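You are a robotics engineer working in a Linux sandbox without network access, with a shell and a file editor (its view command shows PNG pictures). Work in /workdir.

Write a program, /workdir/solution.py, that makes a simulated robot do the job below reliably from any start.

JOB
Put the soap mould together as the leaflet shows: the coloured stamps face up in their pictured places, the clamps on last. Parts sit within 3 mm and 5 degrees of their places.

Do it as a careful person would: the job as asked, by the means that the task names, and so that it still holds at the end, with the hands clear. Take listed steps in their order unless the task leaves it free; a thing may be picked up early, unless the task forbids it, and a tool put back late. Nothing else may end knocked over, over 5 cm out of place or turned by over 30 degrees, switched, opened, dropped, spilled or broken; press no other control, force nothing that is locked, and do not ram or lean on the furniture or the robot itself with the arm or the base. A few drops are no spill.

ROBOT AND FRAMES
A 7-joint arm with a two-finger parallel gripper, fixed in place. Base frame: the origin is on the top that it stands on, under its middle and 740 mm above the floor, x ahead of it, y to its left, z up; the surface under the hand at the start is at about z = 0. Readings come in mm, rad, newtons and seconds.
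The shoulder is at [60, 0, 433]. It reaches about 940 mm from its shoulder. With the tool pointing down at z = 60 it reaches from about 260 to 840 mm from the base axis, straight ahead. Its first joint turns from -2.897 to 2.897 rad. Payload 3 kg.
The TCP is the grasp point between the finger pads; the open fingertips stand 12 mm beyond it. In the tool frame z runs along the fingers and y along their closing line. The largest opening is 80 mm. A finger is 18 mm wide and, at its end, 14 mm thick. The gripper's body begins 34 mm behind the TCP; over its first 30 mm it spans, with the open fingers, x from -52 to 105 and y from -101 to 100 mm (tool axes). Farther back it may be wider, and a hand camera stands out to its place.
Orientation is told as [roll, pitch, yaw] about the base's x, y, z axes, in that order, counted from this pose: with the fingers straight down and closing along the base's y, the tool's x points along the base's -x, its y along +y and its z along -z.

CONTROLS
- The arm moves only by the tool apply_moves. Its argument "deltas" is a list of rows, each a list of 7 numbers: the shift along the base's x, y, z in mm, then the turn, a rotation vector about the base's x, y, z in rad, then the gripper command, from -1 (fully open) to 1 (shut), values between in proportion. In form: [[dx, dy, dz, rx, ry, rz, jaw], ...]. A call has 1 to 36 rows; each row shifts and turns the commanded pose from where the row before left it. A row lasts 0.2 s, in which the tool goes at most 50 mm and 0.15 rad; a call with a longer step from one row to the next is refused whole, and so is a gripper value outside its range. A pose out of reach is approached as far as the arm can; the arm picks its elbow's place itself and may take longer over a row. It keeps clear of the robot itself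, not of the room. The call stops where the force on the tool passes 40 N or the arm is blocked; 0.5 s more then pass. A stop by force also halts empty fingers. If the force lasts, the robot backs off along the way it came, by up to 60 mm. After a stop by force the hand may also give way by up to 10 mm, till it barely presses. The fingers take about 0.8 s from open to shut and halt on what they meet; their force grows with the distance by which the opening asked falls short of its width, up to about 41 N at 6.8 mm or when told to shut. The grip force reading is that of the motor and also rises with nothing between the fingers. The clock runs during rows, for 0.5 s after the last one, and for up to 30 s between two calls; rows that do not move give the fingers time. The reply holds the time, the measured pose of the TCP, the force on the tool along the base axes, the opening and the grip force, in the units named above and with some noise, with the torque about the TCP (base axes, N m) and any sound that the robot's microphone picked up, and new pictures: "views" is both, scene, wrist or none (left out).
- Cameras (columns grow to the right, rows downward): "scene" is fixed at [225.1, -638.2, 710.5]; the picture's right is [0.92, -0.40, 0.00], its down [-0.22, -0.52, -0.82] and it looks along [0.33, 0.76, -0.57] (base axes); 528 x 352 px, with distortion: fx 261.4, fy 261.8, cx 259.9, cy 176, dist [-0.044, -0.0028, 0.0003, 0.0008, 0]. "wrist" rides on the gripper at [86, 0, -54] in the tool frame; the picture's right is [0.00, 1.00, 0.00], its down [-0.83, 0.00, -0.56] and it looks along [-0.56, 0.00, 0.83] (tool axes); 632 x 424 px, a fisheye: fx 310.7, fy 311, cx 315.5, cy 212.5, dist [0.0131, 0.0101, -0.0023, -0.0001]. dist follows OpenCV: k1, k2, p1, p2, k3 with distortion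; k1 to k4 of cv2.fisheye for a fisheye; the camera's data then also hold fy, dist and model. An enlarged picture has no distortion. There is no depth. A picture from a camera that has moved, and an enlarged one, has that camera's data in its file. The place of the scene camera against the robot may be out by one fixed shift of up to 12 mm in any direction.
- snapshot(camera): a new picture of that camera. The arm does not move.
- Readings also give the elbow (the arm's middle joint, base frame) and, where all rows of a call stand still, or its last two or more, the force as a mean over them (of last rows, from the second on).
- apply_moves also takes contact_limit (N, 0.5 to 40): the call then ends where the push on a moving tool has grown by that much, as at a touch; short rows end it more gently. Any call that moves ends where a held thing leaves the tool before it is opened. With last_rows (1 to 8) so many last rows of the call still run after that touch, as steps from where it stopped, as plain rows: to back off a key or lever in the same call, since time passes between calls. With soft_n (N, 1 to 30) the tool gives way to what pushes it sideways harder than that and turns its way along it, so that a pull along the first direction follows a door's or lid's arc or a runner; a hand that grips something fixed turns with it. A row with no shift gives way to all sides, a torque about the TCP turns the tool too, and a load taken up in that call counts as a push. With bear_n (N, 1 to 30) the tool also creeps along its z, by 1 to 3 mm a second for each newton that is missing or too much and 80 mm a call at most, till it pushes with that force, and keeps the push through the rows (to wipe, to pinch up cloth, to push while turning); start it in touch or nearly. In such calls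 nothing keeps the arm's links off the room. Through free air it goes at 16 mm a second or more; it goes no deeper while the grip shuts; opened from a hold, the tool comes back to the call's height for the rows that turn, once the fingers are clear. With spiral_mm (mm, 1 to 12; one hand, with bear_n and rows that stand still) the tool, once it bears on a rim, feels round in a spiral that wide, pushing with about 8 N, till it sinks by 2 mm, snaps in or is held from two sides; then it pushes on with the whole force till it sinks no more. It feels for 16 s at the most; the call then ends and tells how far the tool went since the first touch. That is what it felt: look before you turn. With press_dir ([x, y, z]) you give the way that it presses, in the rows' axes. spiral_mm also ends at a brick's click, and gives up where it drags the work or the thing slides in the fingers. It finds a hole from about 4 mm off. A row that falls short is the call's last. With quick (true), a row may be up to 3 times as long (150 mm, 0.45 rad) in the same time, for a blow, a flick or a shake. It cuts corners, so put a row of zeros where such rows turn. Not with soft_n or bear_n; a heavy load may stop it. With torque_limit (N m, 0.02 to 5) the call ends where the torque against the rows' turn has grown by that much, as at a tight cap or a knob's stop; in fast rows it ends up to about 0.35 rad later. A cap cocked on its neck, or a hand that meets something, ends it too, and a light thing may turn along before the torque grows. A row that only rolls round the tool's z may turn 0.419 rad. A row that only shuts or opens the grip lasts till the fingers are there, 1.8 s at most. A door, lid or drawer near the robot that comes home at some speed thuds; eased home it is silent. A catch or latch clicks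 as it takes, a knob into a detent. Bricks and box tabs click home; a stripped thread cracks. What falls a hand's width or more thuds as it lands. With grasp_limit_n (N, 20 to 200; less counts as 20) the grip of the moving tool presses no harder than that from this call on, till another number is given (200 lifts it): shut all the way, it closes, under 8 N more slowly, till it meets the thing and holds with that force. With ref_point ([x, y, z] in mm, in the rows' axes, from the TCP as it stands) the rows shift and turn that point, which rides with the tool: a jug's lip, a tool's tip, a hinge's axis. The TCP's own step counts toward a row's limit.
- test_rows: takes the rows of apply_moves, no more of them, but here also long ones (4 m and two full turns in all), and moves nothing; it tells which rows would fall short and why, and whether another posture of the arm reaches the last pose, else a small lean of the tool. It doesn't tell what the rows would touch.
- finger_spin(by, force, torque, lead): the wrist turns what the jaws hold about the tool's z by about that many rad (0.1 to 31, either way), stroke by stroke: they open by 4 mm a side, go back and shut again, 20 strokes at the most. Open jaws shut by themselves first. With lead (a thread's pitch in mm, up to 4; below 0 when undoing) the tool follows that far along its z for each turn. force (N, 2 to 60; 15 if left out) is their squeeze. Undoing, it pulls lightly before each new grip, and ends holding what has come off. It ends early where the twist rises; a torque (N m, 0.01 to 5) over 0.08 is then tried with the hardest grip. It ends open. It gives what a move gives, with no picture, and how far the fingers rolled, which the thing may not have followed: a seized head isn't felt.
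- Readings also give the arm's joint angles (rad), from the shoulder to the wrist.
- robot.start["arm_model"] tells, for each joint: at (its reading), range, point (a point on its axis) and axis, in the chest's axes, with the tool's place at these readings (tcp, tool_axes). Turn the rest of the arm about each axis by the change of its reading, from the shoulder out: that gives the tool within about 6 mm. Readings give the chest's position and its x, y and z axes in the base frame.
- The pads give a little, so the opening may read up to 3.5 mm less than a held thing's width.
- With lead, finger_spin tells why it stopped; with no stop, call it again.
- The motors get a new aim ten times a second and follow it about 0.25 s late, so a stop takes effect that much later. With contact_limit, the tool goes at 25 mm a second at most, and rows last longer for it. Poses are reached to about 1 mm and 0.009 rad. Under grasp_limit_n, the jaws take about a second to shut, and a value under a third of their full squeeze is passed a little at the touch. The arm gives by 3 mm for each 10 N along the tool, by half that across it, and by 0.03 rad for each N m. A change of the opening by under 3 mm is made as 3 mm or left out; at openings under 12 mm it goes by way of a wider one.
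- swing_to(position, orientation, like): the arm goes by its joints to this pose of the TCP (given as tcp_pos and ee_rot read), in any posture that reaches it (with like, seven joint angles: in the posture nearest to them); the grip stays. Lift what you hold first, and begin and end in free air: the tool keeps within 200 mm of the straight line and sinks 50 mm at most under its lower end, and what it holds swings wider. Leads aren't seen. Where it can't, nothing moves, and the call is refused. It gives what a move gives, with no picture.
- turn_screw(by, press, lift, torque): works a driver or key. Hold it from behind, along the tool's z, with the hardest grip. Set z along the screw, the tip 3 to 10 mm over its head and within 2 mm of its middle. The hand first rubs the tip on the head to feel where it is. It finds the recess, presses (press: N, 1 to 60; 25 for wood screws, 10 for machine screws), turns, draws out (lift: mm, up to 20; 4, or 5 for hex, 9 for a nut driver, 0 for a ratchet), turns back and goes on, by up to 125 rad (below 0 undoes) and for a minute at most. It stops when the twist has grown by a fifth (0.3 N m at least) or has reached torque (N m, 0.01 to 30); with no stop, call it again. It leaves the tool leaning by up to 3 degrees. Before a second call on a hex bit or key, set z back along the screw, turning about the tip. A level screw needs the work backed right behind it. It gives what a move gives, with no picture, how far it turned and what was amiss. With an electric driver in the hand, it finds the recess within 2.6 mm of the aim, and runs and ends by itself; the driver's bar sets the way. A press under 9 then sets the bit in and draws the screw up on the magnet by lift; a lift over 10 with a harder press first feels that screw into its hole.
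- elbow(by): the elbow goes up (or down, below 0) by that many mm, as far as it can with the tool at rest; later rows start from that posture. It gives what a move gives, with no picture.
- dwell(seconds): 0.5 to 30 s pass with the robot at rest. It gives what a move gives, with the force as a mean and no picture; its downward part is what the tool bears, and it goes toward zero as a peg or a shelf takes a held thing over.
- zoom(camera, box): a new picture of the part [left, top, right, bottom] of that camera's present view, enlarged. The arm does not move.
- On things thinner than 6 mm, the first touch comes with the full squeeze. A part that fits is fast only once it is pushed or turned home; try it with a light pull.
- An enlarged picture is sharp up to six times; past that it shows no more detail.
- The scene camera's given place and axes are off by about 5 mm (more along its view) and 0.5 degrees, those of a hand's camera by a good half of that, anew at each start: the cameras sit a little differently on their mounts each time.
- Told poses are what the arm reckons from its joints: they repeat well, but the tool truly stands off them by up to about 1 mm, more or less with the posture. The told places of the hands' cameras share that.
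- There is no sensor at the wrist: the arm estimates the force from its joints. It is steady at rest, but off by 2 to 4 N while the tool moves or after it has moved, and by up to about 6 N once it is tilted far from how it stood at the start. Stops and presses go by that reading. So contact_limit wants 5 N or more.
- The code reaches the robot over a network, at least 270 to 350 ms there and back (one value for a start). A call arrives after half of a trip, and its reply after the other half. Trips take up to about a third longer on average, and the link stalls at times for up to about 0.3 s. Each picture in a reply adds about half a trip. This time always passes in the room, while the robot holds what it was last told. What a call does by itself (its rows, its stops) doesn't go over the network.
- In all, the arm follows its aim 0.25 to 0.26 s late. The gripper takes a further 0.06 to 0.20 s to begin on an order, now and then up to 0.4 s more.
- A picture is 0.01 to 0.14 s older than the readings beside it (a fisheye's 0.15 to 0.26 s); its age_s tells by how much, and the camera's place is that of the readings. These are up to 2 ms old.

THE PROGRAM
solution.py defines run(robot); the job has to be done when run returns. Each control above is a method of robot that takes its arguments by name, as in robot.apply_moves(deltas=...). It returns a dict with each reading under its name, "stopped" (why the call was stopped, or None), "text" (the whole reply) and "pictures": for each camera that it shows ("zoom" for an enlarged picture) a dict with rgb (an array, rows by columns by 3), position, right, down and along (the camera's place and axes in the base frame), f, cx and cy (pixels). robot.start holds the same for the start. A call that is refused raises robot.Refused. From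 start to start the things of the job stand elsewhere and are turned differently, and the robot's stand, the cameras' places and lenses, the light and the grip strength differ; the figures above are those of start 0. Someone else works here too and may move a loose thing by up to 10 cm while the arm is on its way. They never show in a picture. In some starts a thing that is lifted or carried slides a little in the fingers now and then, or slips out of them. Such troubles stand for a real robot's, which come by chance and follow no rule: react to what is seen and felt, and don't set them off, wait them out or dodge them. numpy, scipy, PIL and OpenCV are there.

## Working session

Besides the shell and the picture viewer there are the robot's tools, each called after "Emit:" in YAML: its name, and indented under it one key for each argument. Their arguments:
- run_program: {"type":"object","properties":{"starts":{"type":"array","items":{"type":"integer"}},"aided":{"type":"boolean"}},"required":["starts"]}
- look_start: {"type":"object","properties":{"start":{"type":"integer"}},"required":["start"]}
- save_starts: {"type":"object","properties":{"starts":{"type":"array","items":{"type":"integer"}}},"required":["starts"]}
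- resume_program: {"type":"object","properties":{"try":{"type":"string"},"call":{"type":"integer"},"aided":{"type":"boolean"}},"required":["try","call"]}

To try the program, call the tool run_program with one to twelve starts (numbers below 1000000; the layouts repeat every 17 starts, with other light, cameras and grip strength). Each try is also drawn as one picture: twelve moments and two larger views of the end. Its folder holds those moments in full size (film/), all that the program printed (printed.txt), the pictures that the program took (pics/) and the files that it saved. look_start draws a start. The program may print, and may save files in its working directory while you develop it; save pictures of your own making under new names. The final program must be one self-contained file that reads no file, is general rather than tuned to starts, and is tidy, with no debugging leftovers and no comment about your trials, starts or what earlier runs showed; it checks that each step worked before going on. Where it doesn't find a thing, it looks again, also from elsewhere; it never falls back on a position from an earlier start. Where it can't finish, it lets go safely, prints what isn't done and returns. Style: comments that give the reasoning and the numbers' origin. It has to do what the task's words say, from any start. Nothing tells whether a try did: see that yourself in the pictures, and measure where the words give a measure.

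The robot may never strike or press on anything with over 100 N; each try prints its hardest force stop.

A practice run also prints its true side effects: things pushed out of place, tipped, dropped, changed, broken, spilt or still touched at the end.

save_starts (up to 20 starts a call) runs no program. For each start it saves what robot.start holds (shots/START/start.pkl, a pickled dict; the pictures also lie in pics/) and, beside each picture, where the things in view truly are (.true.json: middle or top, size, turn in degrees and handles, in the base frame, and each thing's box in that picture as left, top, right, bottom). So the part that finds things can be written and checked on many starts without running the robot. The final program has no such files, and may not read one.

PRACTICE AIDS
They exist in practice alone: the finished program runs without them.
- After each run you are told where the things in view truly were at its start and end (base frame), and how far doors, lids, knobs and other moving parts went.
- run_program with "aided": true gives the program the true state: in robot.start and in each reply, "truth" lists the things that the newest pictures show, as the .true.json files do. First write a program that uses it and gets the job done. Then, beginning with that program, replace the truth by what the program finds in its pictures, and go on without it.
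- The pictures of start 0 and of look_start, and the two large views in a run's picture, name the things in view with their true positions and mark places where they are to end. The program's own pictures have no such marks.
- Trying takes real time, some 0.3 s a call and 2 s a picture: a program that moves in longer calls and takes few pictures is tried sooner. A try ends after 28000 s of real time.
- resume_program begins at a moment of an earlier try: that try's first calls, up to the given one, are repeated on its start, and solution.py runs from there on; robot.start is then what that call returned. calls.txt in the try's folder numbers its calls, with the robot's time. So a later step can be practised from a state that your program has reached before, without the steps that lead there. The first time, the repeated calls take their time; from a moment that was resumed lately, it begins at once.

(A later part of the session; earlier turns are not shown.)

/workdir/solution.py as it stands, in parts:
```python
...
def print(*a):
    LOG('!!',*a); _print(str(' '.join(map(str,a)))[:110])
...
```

```bash
cd /workdir && awk '/^side/{f=1} /^end/{f=0} f' runs/062_start1052/log.txt | grep -v "width\|  held\|locate" | awk '!/true-est/ || p~/inspect/ {print} {p=$0}' | cut -c1-150 | grep -v "inf beside" | head -70
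```

```text
side t=562
[d47]  inspect 0.59 [406.  527.9  33.6] up [ 0. -0.  1.] [-1.5  2.6  2.   5.9  0.1  0.1]
    true-est [ 0.1  0.  -0.6] tilt 0 est 0.2
  plan 1.0 seat [ 0.  0. 19.] lean 0 bite 20
[d48]  near 0.84 [ 0.1  0.  -0.   0.1 -0.   0.1]
  INJECT side [404.6 528.9 156.3]
  SOUND None 596.1
!! side: the side slipped out
[d49][d50]  inspect 0.57 [359.4 540.4  33.4] up [ 0. -0.  1.] [ 0.2 -0.3  0.1  0.1  0.1 -0.1]
    true-est [ 0.2  0.7 -0.4] tilt 0 est 0.2
  plan 1.9 seat [-20.   0.  19.] lean 0 bite 20
[d51]  near 0.80 [-0.   0.8 -0.   0.1  0.1  0. ]
[m31]  try (0.8, 0, 0) above 0.6/4.2 beside 0.6 [ 0.1  0.5  0.4 -0.1 -0.1  0.1] None [0.8, 0.3, -2.6]
[d55][m32]  sight side 0.77 0.9 
side t=668
[d56]  inspect 0.65 [438.2 530.6  22.3] up [ 0.1  0.9 -0.3] [-0.2 -0.2  0.5 -0.4  0.   0.1]
    true-est [-0.6 -0.3 -0.1] tilt 109 est 71.3
  plan 17.9 aside [-78.   14.9   0. ] lean 38 bite 6
[d57]  near 0.75 [0.5 0.5 0.2 0.3 0.1 0.3]
[m39]  try (0.8, 0, 0) above 12.4/10.2 beside 2.1 [-12.3  -0.5   1.7   0.4  -0.   -0.3] stop [-0.3, 3.0, 1.7]
[m41]  try (1.3, 0, 0) above 13.0/10.2 beside 1.6 [-12.9  -0.7  -0.6   0.   -0.1  -0.4] stop [-0.7, 2.3, 1.4]
[m43]  try (1.3, 1.5, 0) above 13.4/10.2 beside 1.5 [-13.4  -0.9   0.2  -0.6   0.1  -0.2] stop [-2.9, 0.2, 3.4]
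[m45]  try (1.3, -1.5, 0) above 13.4/10.2 beside 2.1 [-13.3   0.4   1.4   0.2  -0.1  -0.7] stop [0.1, 1.3, 2.8]
[m47]  try (1.3, 0, 1.3) above 13.4/10.2 beside 2.0 [-13.2   2.7   0.7   0.3  -0.1  -0.5] stop [0.6, 2.9, 4.6]
[m49]  try (1.3, 0, -1.3) above 13.4/10.2 beside 0.6 [-13.3  -0.5  -0.1  -0.6   0.1   0.3] stop [-1.2, 2.0, 1.1]
!! side: the side does not go in
[m52]  try (0.8, 0, 0) above 14.4/10.2 beside 0.9 [-14.4   1.   -0.7  -0.1   0.   -0.3] stop [1.0, 0.0, 0.7]
[m54]  try (1.3, 0, 0) above 14.9/10.2 beside 0.4 [-14.7   0.7  -0.7  -0.6  -0.4  -0.3] stop [1.0, 1.0, -2.8]
[m56]  try (1.3, 1.5, 0) above 14.8/10.2 beside 1.8 [-14.8  -0.5   0.4  -0.1   0.   -0.5] stop [2.5, -0.2, -0.3]
[m58]  try (1.3, -1.5, 0) above 14.8/10.2 beside 1.0 [-14.6   1.5   0.   -0.5  -0.3  -0.6] stop [2.3, 1.1, -2.4]
[m60]  try (1.3, 0, 1.3) above 14.7/10.2 beside 3.4 [-14.7   3.7   0.1  -0.1   0.1  -0.1] stop [1.0, 1.1, -1.6]
[m62]  try (1.3, 0, -1.3) above 14.6/10.2 beside 0.5 [-14.4   0.9  -0.7  -0.5  -0.4  -0.5] stop [1.0, 0.1, -1.1]
!! side: the side does not go in
[m65]  try (0.8, 0, 0) above 14.0/10.2 beside 0.8 [-13.9   0.9  -1.1  -0.1  -0.2  -0.3] stop [0.9, -0.1, -0.5]
[m67]  try (1.3, 0, 0) above 14.3/10.2 beside 5.3 [-14.1   3.7  -0.7  -1.1  -0.3   0.5] stop [2.5, 1.0, -0.6]
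[m69]  try (1.3, 1.5, 0) above 14.2/10.2 beside 1.1 [-14.    1.9  -1.   -0.3  -0.2  -0.4] stop [1.3, -1.1, 1.9]
[m71]  try (1.3, -1.5, 0) above 14.4/10.2 beside 1.1 [-14.3  -0.3  -0.3   0.4   0.3  -0. ] stop [1.0, 1.1, -0.9]
[m73]  try (1.3, 0, 1.3) above 14.5/10.2 beside 1.9 [-14.4   1.8  -1.2  -0.7  -0.2  -0.2] stop [1.9, 0.2, 1.4]
[m75]  try (1.3, 0, -1.3) above 14.4/10.2 beside 1.1 [-14.3   0.   -0.5  -0.6   0.1  -0.2] stop [2.7, -0.1, 0.9]
!! side: the side does not go in
[m78]  try (0.8, 0, 0) above 14.4/10.2 beside 1.2 [-14.3   1.4   0.2  -0.3  -0.2  -0.2] stop [1.4, -0.4, -1.4]
[m80]  try (1.3, 0, 0) above 14.7/10.2 beside 1.2 [-14.5  -0.1  -0.5   0.3  -0.4  -0.4] stop [1.8, -2.0, 1.5]
[m82]  try (1.3, 1.5, 0) above 15.2/10.2 beside 3.3 [-14.8  -1.   -1.4   0.1   0.7  -0. ] stop [1.1, 1.5, -0.8]
[m84]  try (1.3, -1.5, 0) above 14.0/10.2 beside 6.4 [-13.7  -3.4  -0.    0.3  -0.1  -1.3] stop [2.1, 0.6, -1.3]
[m86]  try (1.3, 0, 1.3) above 6.8/10.2 beside 1.4 [-6.6  0.9  0.1  0.1 -0.3  0.2] None [0.2, 1.3, -2.1]
[m87]  try (1.3, 0, 1.3) above -0.0/4.5 beside 1.0 [ 0.1  0.   0.3 -0.6 -0.2  0.1] None [0.7, 0.0, -1.3]
[d109]  inspect 0.40 [220.5 577.5 133.8] up [-1. -0. -0.] [ 0.1 -0.2  0.1 -0.6  0.  -0.1]
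    true-est [0.8 0.6 0.3] tilt 90 est 90.0
  plan 6.9 aside [-121.9    0.     3. ] lean 30 bite 20
[d110]  near 0.80 [ 0.7  0.  -0.7 -0.1 -0.3  0. ]
[d112]  inspect 0.72 [ 417.3 -299.7   27.1] up [ 0. -0.  1.] [-0.3 -0.9  0.1 -1.2 -0.  -0.2]
    true-est [ 0.4  0.7 -0.1] tilt 0 est 1.2
  plan 2.0 seat [-11.    0.   26.4] lean 10 bite 14
[d113]  near 0.77 [ 0.1 -0.3  0.5  0.1  0.1  0.1]
[m90]  try (0.8, 0, 0) above 0.9/4.2 beside 0.6 [-0.4 -0.3  0.5  0.1  0.2 -0. ] None [3.0, 1.5, -4.2]
[d117][m91]  sight side 0.80 0.8 
[d118]  sight pink stamp 0.86 0.4 
  sight orange stamp 0.84 0.6 
  sight yellow stamp 0.86 0.4 
  sight green stamp 0.88 0.7 
  sight purple stamp 0.82 0.2 
  sight blue stamp 0.90 0.4 
  sight side 0.67 0.7 
  sight side 0.71 0.5 
```

```bash
cd /workdir && awk '/^clamp/{f=1} f' runs/062_start1048/log.txt | grep -v "width\|locate" | awk '!/true-est/ || p~/inspect/ {print} {p=$0}' | cut -c1-140 | grep -v "inf beside\|  held 0.[789]" | head -64; echo ------; grep -n "no clear way" -B12 -A6 runs/062_start1047/log.txt | cut -c1-150
```

```text
clamp t=1473
[d125]  inspect 0.73 [184.1 524.1  14.3] up [0. 0. 1.] [   0.5    1.1   -0.3   -0.1    0.1 -180. ]
    true-est [ 0.2 -0.1 -0.3] tilt 0 est 0.1
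  plan 2.5 seat [21.   0.  17.4] lean 10 bite 10
[d126]  near 0.86 [ 0.2 -0.  -0.1  0.   0.1  0. ]
[m78]  try (0.8, 0, 0) above 14.4/18.2 beside 0.7 [ 0.2 -0.4 14.2  0.1 -0.1  0.2] None [0.9, -1.2, -1.3]
[m79]  try (0.8, 0, 0) above 4.9/8.5 beside 1.1 [-0.8  0.6  4.8 -0.  -0.   0.1] None [2.8, -0.6, -1.1]
[d131][m80]  sight clamp 0.77 0.2 
clamp t=1542
[d132]  inspect 0.63 [ 14.9 508.6   6.8] up [-0. -1.  0.] [ 0.3 -0.4 -0.1  2.5  0.1  0.2]
    true-est [0.5 0.8 0.8] tilt 90 est 88.4
  plan 15.2 aside [ 38.  -10.9   0. ] lean 30 bite 10
[d133]  near 0.90 [-0.6  0.3  0.2 -0.5  0.1 -0.2]
!! clamp: the clamp has slid too far in the fingers
[m84]  try (0.8, 0, 0) above 6.4/10.2 beside 0.2 [ 6.3 -0.3 -0.3 -0.1  0.1 -0.2] None [1.4, -3.7, 0.1]
[m85]  try (0.8, 0, 0) above 1.4/4.5 beside 0.4 [ 1.4  0.1 -0.1 -0.1  0.1 -0.2] None [1.6, -3.3, 0.4]
[d139]  inspect 0.43 [303.2 515.1 110.1] up [ 1.  0. -0.] [-0.   0.3  1.  -1.  -0.1 -0.1]
    true-est [-0.1 -0.2 -0. ] tilt 90 est 89.9
  plan 9.3 aside [13.9  0.  15. ] lean 50 bite 14
[d140]  near 0.91 [ 0.1  0.1  0.   0.6 -0.1  0. ]
[d141]  held 0.46 [-2.3  0.1  0.   0.   0.2  0.1]
  held again 0.73 [-1.1 -0.3 -1.1 -0.1 -8.4 -0.2]
!! clamp: the clamp has slid too far in the fingers
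[d142]  held 0.54 [-2.3 -0.2  0.6  0.2  0.  -0.2]
  held again 0.63 [-6.   0.2 14.8  0.1  8.   0.2]
[m92]  try (0.8, 0, 0) above 6.4/10.2 beside 0.8 [ 6.3 -0.4  0.5  0.   0.1 -0.1] None [2.5, -1.6, -0.7]
[m93]  try (0.8, 0, 0) above 1.5/4.5 beside 0.9 [ 1.5 -0.4  0.5  0.1  0.2 -0. ] None [1.5, -0.7, 0.0]
[d146]!! clamp: the clamp is not where it was
[d147][d148]!! clamp: the clamp is not where it was
[d149]!! clamp: the clamp is not where it was
[d150]!! clamp: the clamp is not where it was
[d151][d152][d153][d154][d155]  inspect 0.53 [323.8 637.2  17.8] up [ 0.  0. -1.] [-1.4 -2.   3.2 -1.6 -0.6 -0.5]
    true-est [-0.7 -0.4 -0.3] tilt 178 est 2.2
  plan 14.2 aside [ 13.    0.  -14.9] lean 28 bite 14
[d156]  near 0.79 [-1.4  0.2  0.8 -0.2 -0.6  0.1]
[d157]  held 0.60 [ 0.9 -0.4 -0.4  0.1 -0.2  0.5]
  held again 0.60 [ 0.9 -0.4 -0.4  0.1 -0.2  0.5]
[d158]  held 0.55 [ 0.3  0.4 -1.8  0.2 -1.  -0.3]
  held again 0.55 [-8.4 -0.  -6.4 -0.2  9.  -0.1]
!! clamp: the clamp has turned in the fingers
[d159]  held 0.53 [-0.3  0.1  0.1 -0.1  0.3  0.1]
  held again 0.58 [ 3.5 -1.5  6.6  0.1  7.8 -1. ]
[d160]!! clamp: the clamp is not where it was
[d161]  inspect 0.58 [ 12.  515.4  14.8] up [-0.  0. -1.] [ -0.3   0.1  -0.6   0.2  -0.5 180. ]
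    true-est [ -94.     1.  -235.9] tilt 89 est 0.3
  plan 12.9 aside [-13.    0.   -8.9] lean 30 bite 20
[d162]  near 0.82 [ 0.1 -0.2  0.6  0.   0.2  0.1]
[d163]  held 0.53 [-0.7  0.3  0.1  0.1  0.1 -0.2]
  held again 0.59 [  7.8  -0.1  -1.5  -0.1 -10.2   0. ]
  found base []
!! clamp: the short rest is not where it was
[d164]  held 0.61 [ 0.4 -0.2  0.3  0.   0.2  0.2]
  held again 0.64 [ 0.7 -0.2  0.3  0.1 -0.9  0.1]
[d165]!! clamp: the clamp is not where it was
[d166]  inspect 0.55 [  2.7 516.3  14.6] up [ 0. -0. -1.] [-0.1  0.1 -0.6  0.4 -0.  -0.1]
    true-est [-0.7 -0.6  0.6] tilt 180 est 0.3
  plan 15.2 aside [38.   0.  -8.9] lean 30 bite 20
[d167]  near 0.85 [-1.3 -0.   0.6 -0.1 -0.2  0.1]
[m113]  try (0.8, 0, 0) above 6.9/10.2 beside 0.2 [ 6.9 -0.2 -0.  -0.  -0.  -0. ] None [2.3, -0.2, -2.0]
[m114]  try (0.8, 0, 0) above 1.0/4.5 beside 1.8 [ 0.9 -0.5 -0.8  0.1 -0.5  0.1] None [1.7, 0.1, -2.0]
[d172]!! clamp: the clamp is not where it was
[d173][d174]  inspect 0.20 [496.9 -90.6 110.4] up [ 1.  0. -0.] [-0.6  0.7 -0.2  1.7 -0.2 -0.2]
    true-est [-0.4  0.1  0.6] tilt 90 est 89.8
  plan 7.8 aside [13.   0.   8.9] lean 60 bite 20
------
173-[d62]  held 0.70 [-0.1  0.   0.3  0.1  0.2  0. ]
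174-  held again 0.70 [-0.1  0.   0.3  0.1  0.2  0. ]
175-    true-est [-0.1 -0.1 -0.8] tilt 90 est 89.7
176-[m37]  try (0.8, 0, 0) above 6.3/10.2 beside 0.7 [ 6.1 -0.1 -0.1 -0.2  0.3  0.1] None [-1.2, 0.4, 0.1]
177-[d63]  held 0.72 [ 0.  -0.2 -0.4  0.   0.1 -0. ]
178-    true-est [-0.2 -0.2 -0.9] tilt 90 est 89.6
179-[m38]  try (0.8, 0, 0) above 0.7/4.5 beside 0.9 [ 0.5 -0.   0.  -0.3  0.4  0.1] None [-1.0, -0.8, 1.4]
180-[d64]  inspect 0.33 [ 500.4 -185.2  133.5] up [ 1.   0.1 -0. ] [ -0.3 -10.6   2.2   0.5  -0.   -4.9]
181-    true-est [-0.5  0.4 -0.2] tilt 90 est 90.0
182-  plan 10.5 aside [121.9   0.    3. ] lean 30 bite 20
183-[d65]  near 0.72 [-0.5  0.7  0.  -0.3  0.2 -0.1]
184-  width 11.9
185:!! side: no clear way
186-[d66]  held 0.88 [ 0.6  0.1  0.6 -0.2  0.   0.1]
187-    true-est [-0.5  0.6 -0.5] tilt 90 est 89.7
188-[m39][m40][m41][m42][m43]  locate 0.42 -6 0 [0. 0. 0. 0. 0. 0.]
189-  found base [  -0.1   15.1    1.3    0.2    0.2 -179.7]
190-[m44][m45][m46]  locate 0.60 0 -6 [ 0.1 -6.7 -1.6  0.   0.1 -0.2]
191-[m47]  locate 0.73 0 0 [ 0.4  0.  -0.3 -0.1  0.  -0.1]
```

```bash
cd /workdir && python3 tmp/callof.py 062_start1050 114; grep -n "d114" -A3 runs/062_start1050/log.txt | cut -c1-200; c=$(python3 tmp/callof.py 062_start1050 114 | grep -o "'[0-9]*'" | tr -d "'" | head -1); sed -n "$((c-1)),$((c+9))p" runs/062_start1050/calls.txt | cut -c1-200; cat src/30_arm.py | sed -n 60,147p
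```

```text
114 held ['667']
328:[d114]  held 0.88 [ 0.9 -0.3 -1.4 -0.2 -0.2 -0.2]
329-    true-est [-0.  -0.6  1.2] tilt 90 est 89.7
330-  STOP stopped in row 1: the force on the tool passed its limit at 40 N (the readings are from af [  59.6 -442.6   13.6]
331-[d115]  inspect 0.67 [534.8 127.1   2.4] up [0. 1. 0.] [ 0.6  0.5  0.  -0.3  0.2 -0.1]
666 1644.4 s swing_to
667 1644.7 s snapshot
668 1650.8 s apply_moves
669 1654.7 s apply_moves
670 1659.3 s apply_moves
671 1660.6 s apply_moves
672 1662.5 s apply_moves
673 1664.4 s apply_moves
674 1666.3 s apply_moves
675 1670.3 s swing_to
676 1670.8 s snapshot
        return Boxes.spanning((-380, 60, -60, 135, -60, 60)).at(pose(points[4], np.c_[along, across, np.cross(along, across)]))

    def solve(self, tool, guess=None):
        """Joint angles for the pose with the elbow up, or None if it is out of reach."""
        if guess is None:
            bearing = polar(apply(tool, [0, 0, -200]))[1]
            heading = tool[:3, 1]
            twist = wrap(math.atan2(-heading[0], heading[1]) - bearing - 45 * DEG) + 45 * DEG
            guess = [bearing, .4, 0, 2.0, 0, .8, -twist]
        joints = np.array(guess, float)
        low, high = self.range.T + [[JOINT_MARGIN], [-JOINT_MARGIN]]
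        for _ in range(40):
            now, points, axes = self.forward(joints)
            # 200 mm is the tool's length: it makes turns comparable with shifts.
            miss = np.r_[tool[:3, 3] - now[:3, 3], 200 * to_rotvec(tool[:3, :3] @ now[:3, :3].T)]
            if np.linalg.norm(miss) < .5:
                return joints if low[6] + ROLL_MARGIN < joints[6] < high[6] - ROLL_MARGIN else None
            slope = np.c_[np.cross(axes, now[:3, 3] - points), 200 * axes].T
            # The third and fifth joints take the arm out of its upright plane: they are used sparingly.
            ease = np.array([1, 1, .1, 1, .3, 1, 1])
            for _ in range(2):
                step = ease * (slope.T @ np.linalg.solve((slope * ease) @ slope.T + 30 * np.eye(6), miss))
                ease[((joints <= low) & (step < 0)) | ((joints >= high) & (step > 0))] = 0
            moved = np.clip(joints + step * min(1, .5 / abs(step).max()), low, high)
            if abs(moved - joints).max() < 2e-4:
                break
            joints = moved
        return None


class Arm:
    """Moves the tool through absolute poses and keeps the latest readings."""

    def __init__(self, robot):
        self.robot = robot
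        self.model = Kinematics(robot.start)
        self.opening = FULL_OPENING          # as asked; the reading is self.width
        self._note(robot.start)
        self.aim = self.pose

    def _note(self, reply):
        self.reply = reply
        NOTE(reply)
        self.pose = pose(reply['tcp_pos'], Rotation.from_euler('xyz', reply['ee_rot']).as_matrix() @ TOOL_DOWN)
        self.width = reply['width']
        self.joints = np.array(reply['joint angles'])

    def _rows(self, poses, start):
        jaw = 1 - 2 * self.opening / FULL_OPENING
        return [[*map(float, b[:3, 3] - a[:3, 3]), *map(float, to_rotvec(b[:3, :3] @ a[:3, :3].T)), float(jaw)]
                for a, b in zip([start] + poses, poses)]

    def follow(self, poses, **options):
        """Goes through the poses, one a row.  Returns why it was stopped, or None."""
        for first in range(0, len(poses), 36):
            chunk = poses[first:first + 36]
            self._note(self.robot.apply_moves(deltas=self._rows(chunk, self.aim), **options))
            self.aim = chunk[-1]
            miss = twist_between(self.aim, self.pose)
            short = np.linalg.norm(miss[:3]) > 6 or np.linalg.norm(miss[3:]) > 3 * DEG
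            why = self.reply['stopped'] or (short and 'the arm fell short')
            if why:
                self.aim = self.pose
                return why
        return None

    def move(self, *targets, step=25.0, **options):
        """Straight from each pose to the next, `step` mm a row."""
        return self.follow([row for a, b in zip((self.aim,) + targets, targets) for row in between(a, b, step)], **options)

    def swing(self, target, joints, stride):
        """Goes by the joints to the posture, in parts of so many rad at most.  Returns why it was stopped, or None."""
        start, count = self.joints, math.ceil(abs(joints - self.joints).max() / stride + 1e-9)
        for k in range(1, count + 1):
            posture = start + (joints - start) * k / count
            tool = target if k == count else self.model.forward(posture)[0]
            angles = Rotation.from_matrix(tool[:3, :3] @ TOOL_DOWN).as_euler('xyz')
            self._note(self.robot.swing_to(position=tool[:3, 3].tolist(), orientation=angles.tolist(), like=posture.tolist()))
            self.aim = self.pose if self.reply['stopped'] else tool
            if self.reply['stopped']:
                return self.reply['stopped']
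        return None

    def set_opening(self, opening):
        self.opening = float(np.clip(opening, 0, FULL_OPENING))
        self.follow([self.aim] * 3)
```

```bash
cd /workdir && wc -l src/*.py && cat final.py
```

```text
    19 src/00_head.py
   221 src/10_geometry.py
   176 src/15_parts.py
   339 src/20_vision.py
   158 src/25_search.py
   265 src/27_room.py
   147 src/30_arm.py
   357 src/40_plan.py
   145 src/50_work.py
   698 src/60_parts.py
    10 src/90_job.py
    38 src/95_debug.py
  2573 total
# builds solution.py from src/ without the debugging lines
import glob,re
text=''.join(open(f).read() for f in sorted(glob.glob('/workdir/src/*.py')) if '95_' not in f)
text=text.replace("NOTE(self.robot.snapshot(camera='wrist'))","self.robot.snapshot(camera='wrist')")
lines=[l for l in text.split('\n') if not re.match(r'\s*(LOG|DUMP|SAVE|TRUE|NOTE)\(|\s*VERBOSE|\s*place.part or LOG',l)]
text=re.sub(r'\n{4,}','\n\n\n','\n'.join(lines))
text=re.sub(r'([^\n])\n{1,2}(# -{20,} )',r'\1\n\n\n\2',text).rstrip()+'\n'
assert not re.search(r'\b(LOG|DUMP|SAVE|TRUE|NOTE|VERBOSE|TW)\b',text)
open('/workdir/solution.py','w').write(text)
```

```bash
cd /workdir && python3 final.py && python3 tmp/unused.py; wc solution.py; python3 -c "import ast;ast.parse(open('solution.py').read())"; grep -n "open(\|pickle\|truth" solution.py | head; python3 -c "
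for s in [167,168,169,171,172]+list(range(174,200)): print(s, s%17, end='; ')"
```

```text
unused def __add__
unused def __len__
unused const _
142 13 2506
  2505  16862 134714 solution.py
167 14; 168 15; 169 16; 171 1; 172 2; 174 4; 175 5; 176 6; 177 7; 178 8; 179 9; 180 10; 181 11; 182 12; 183 13; 184 14; 185 15; 186 16; 187 0; 188 1; 189 2; 190 3; 191 4; 192 5; 193 6; 194 7; 195 8; 196 9; 197 10; 198 11; 199 12; 
```

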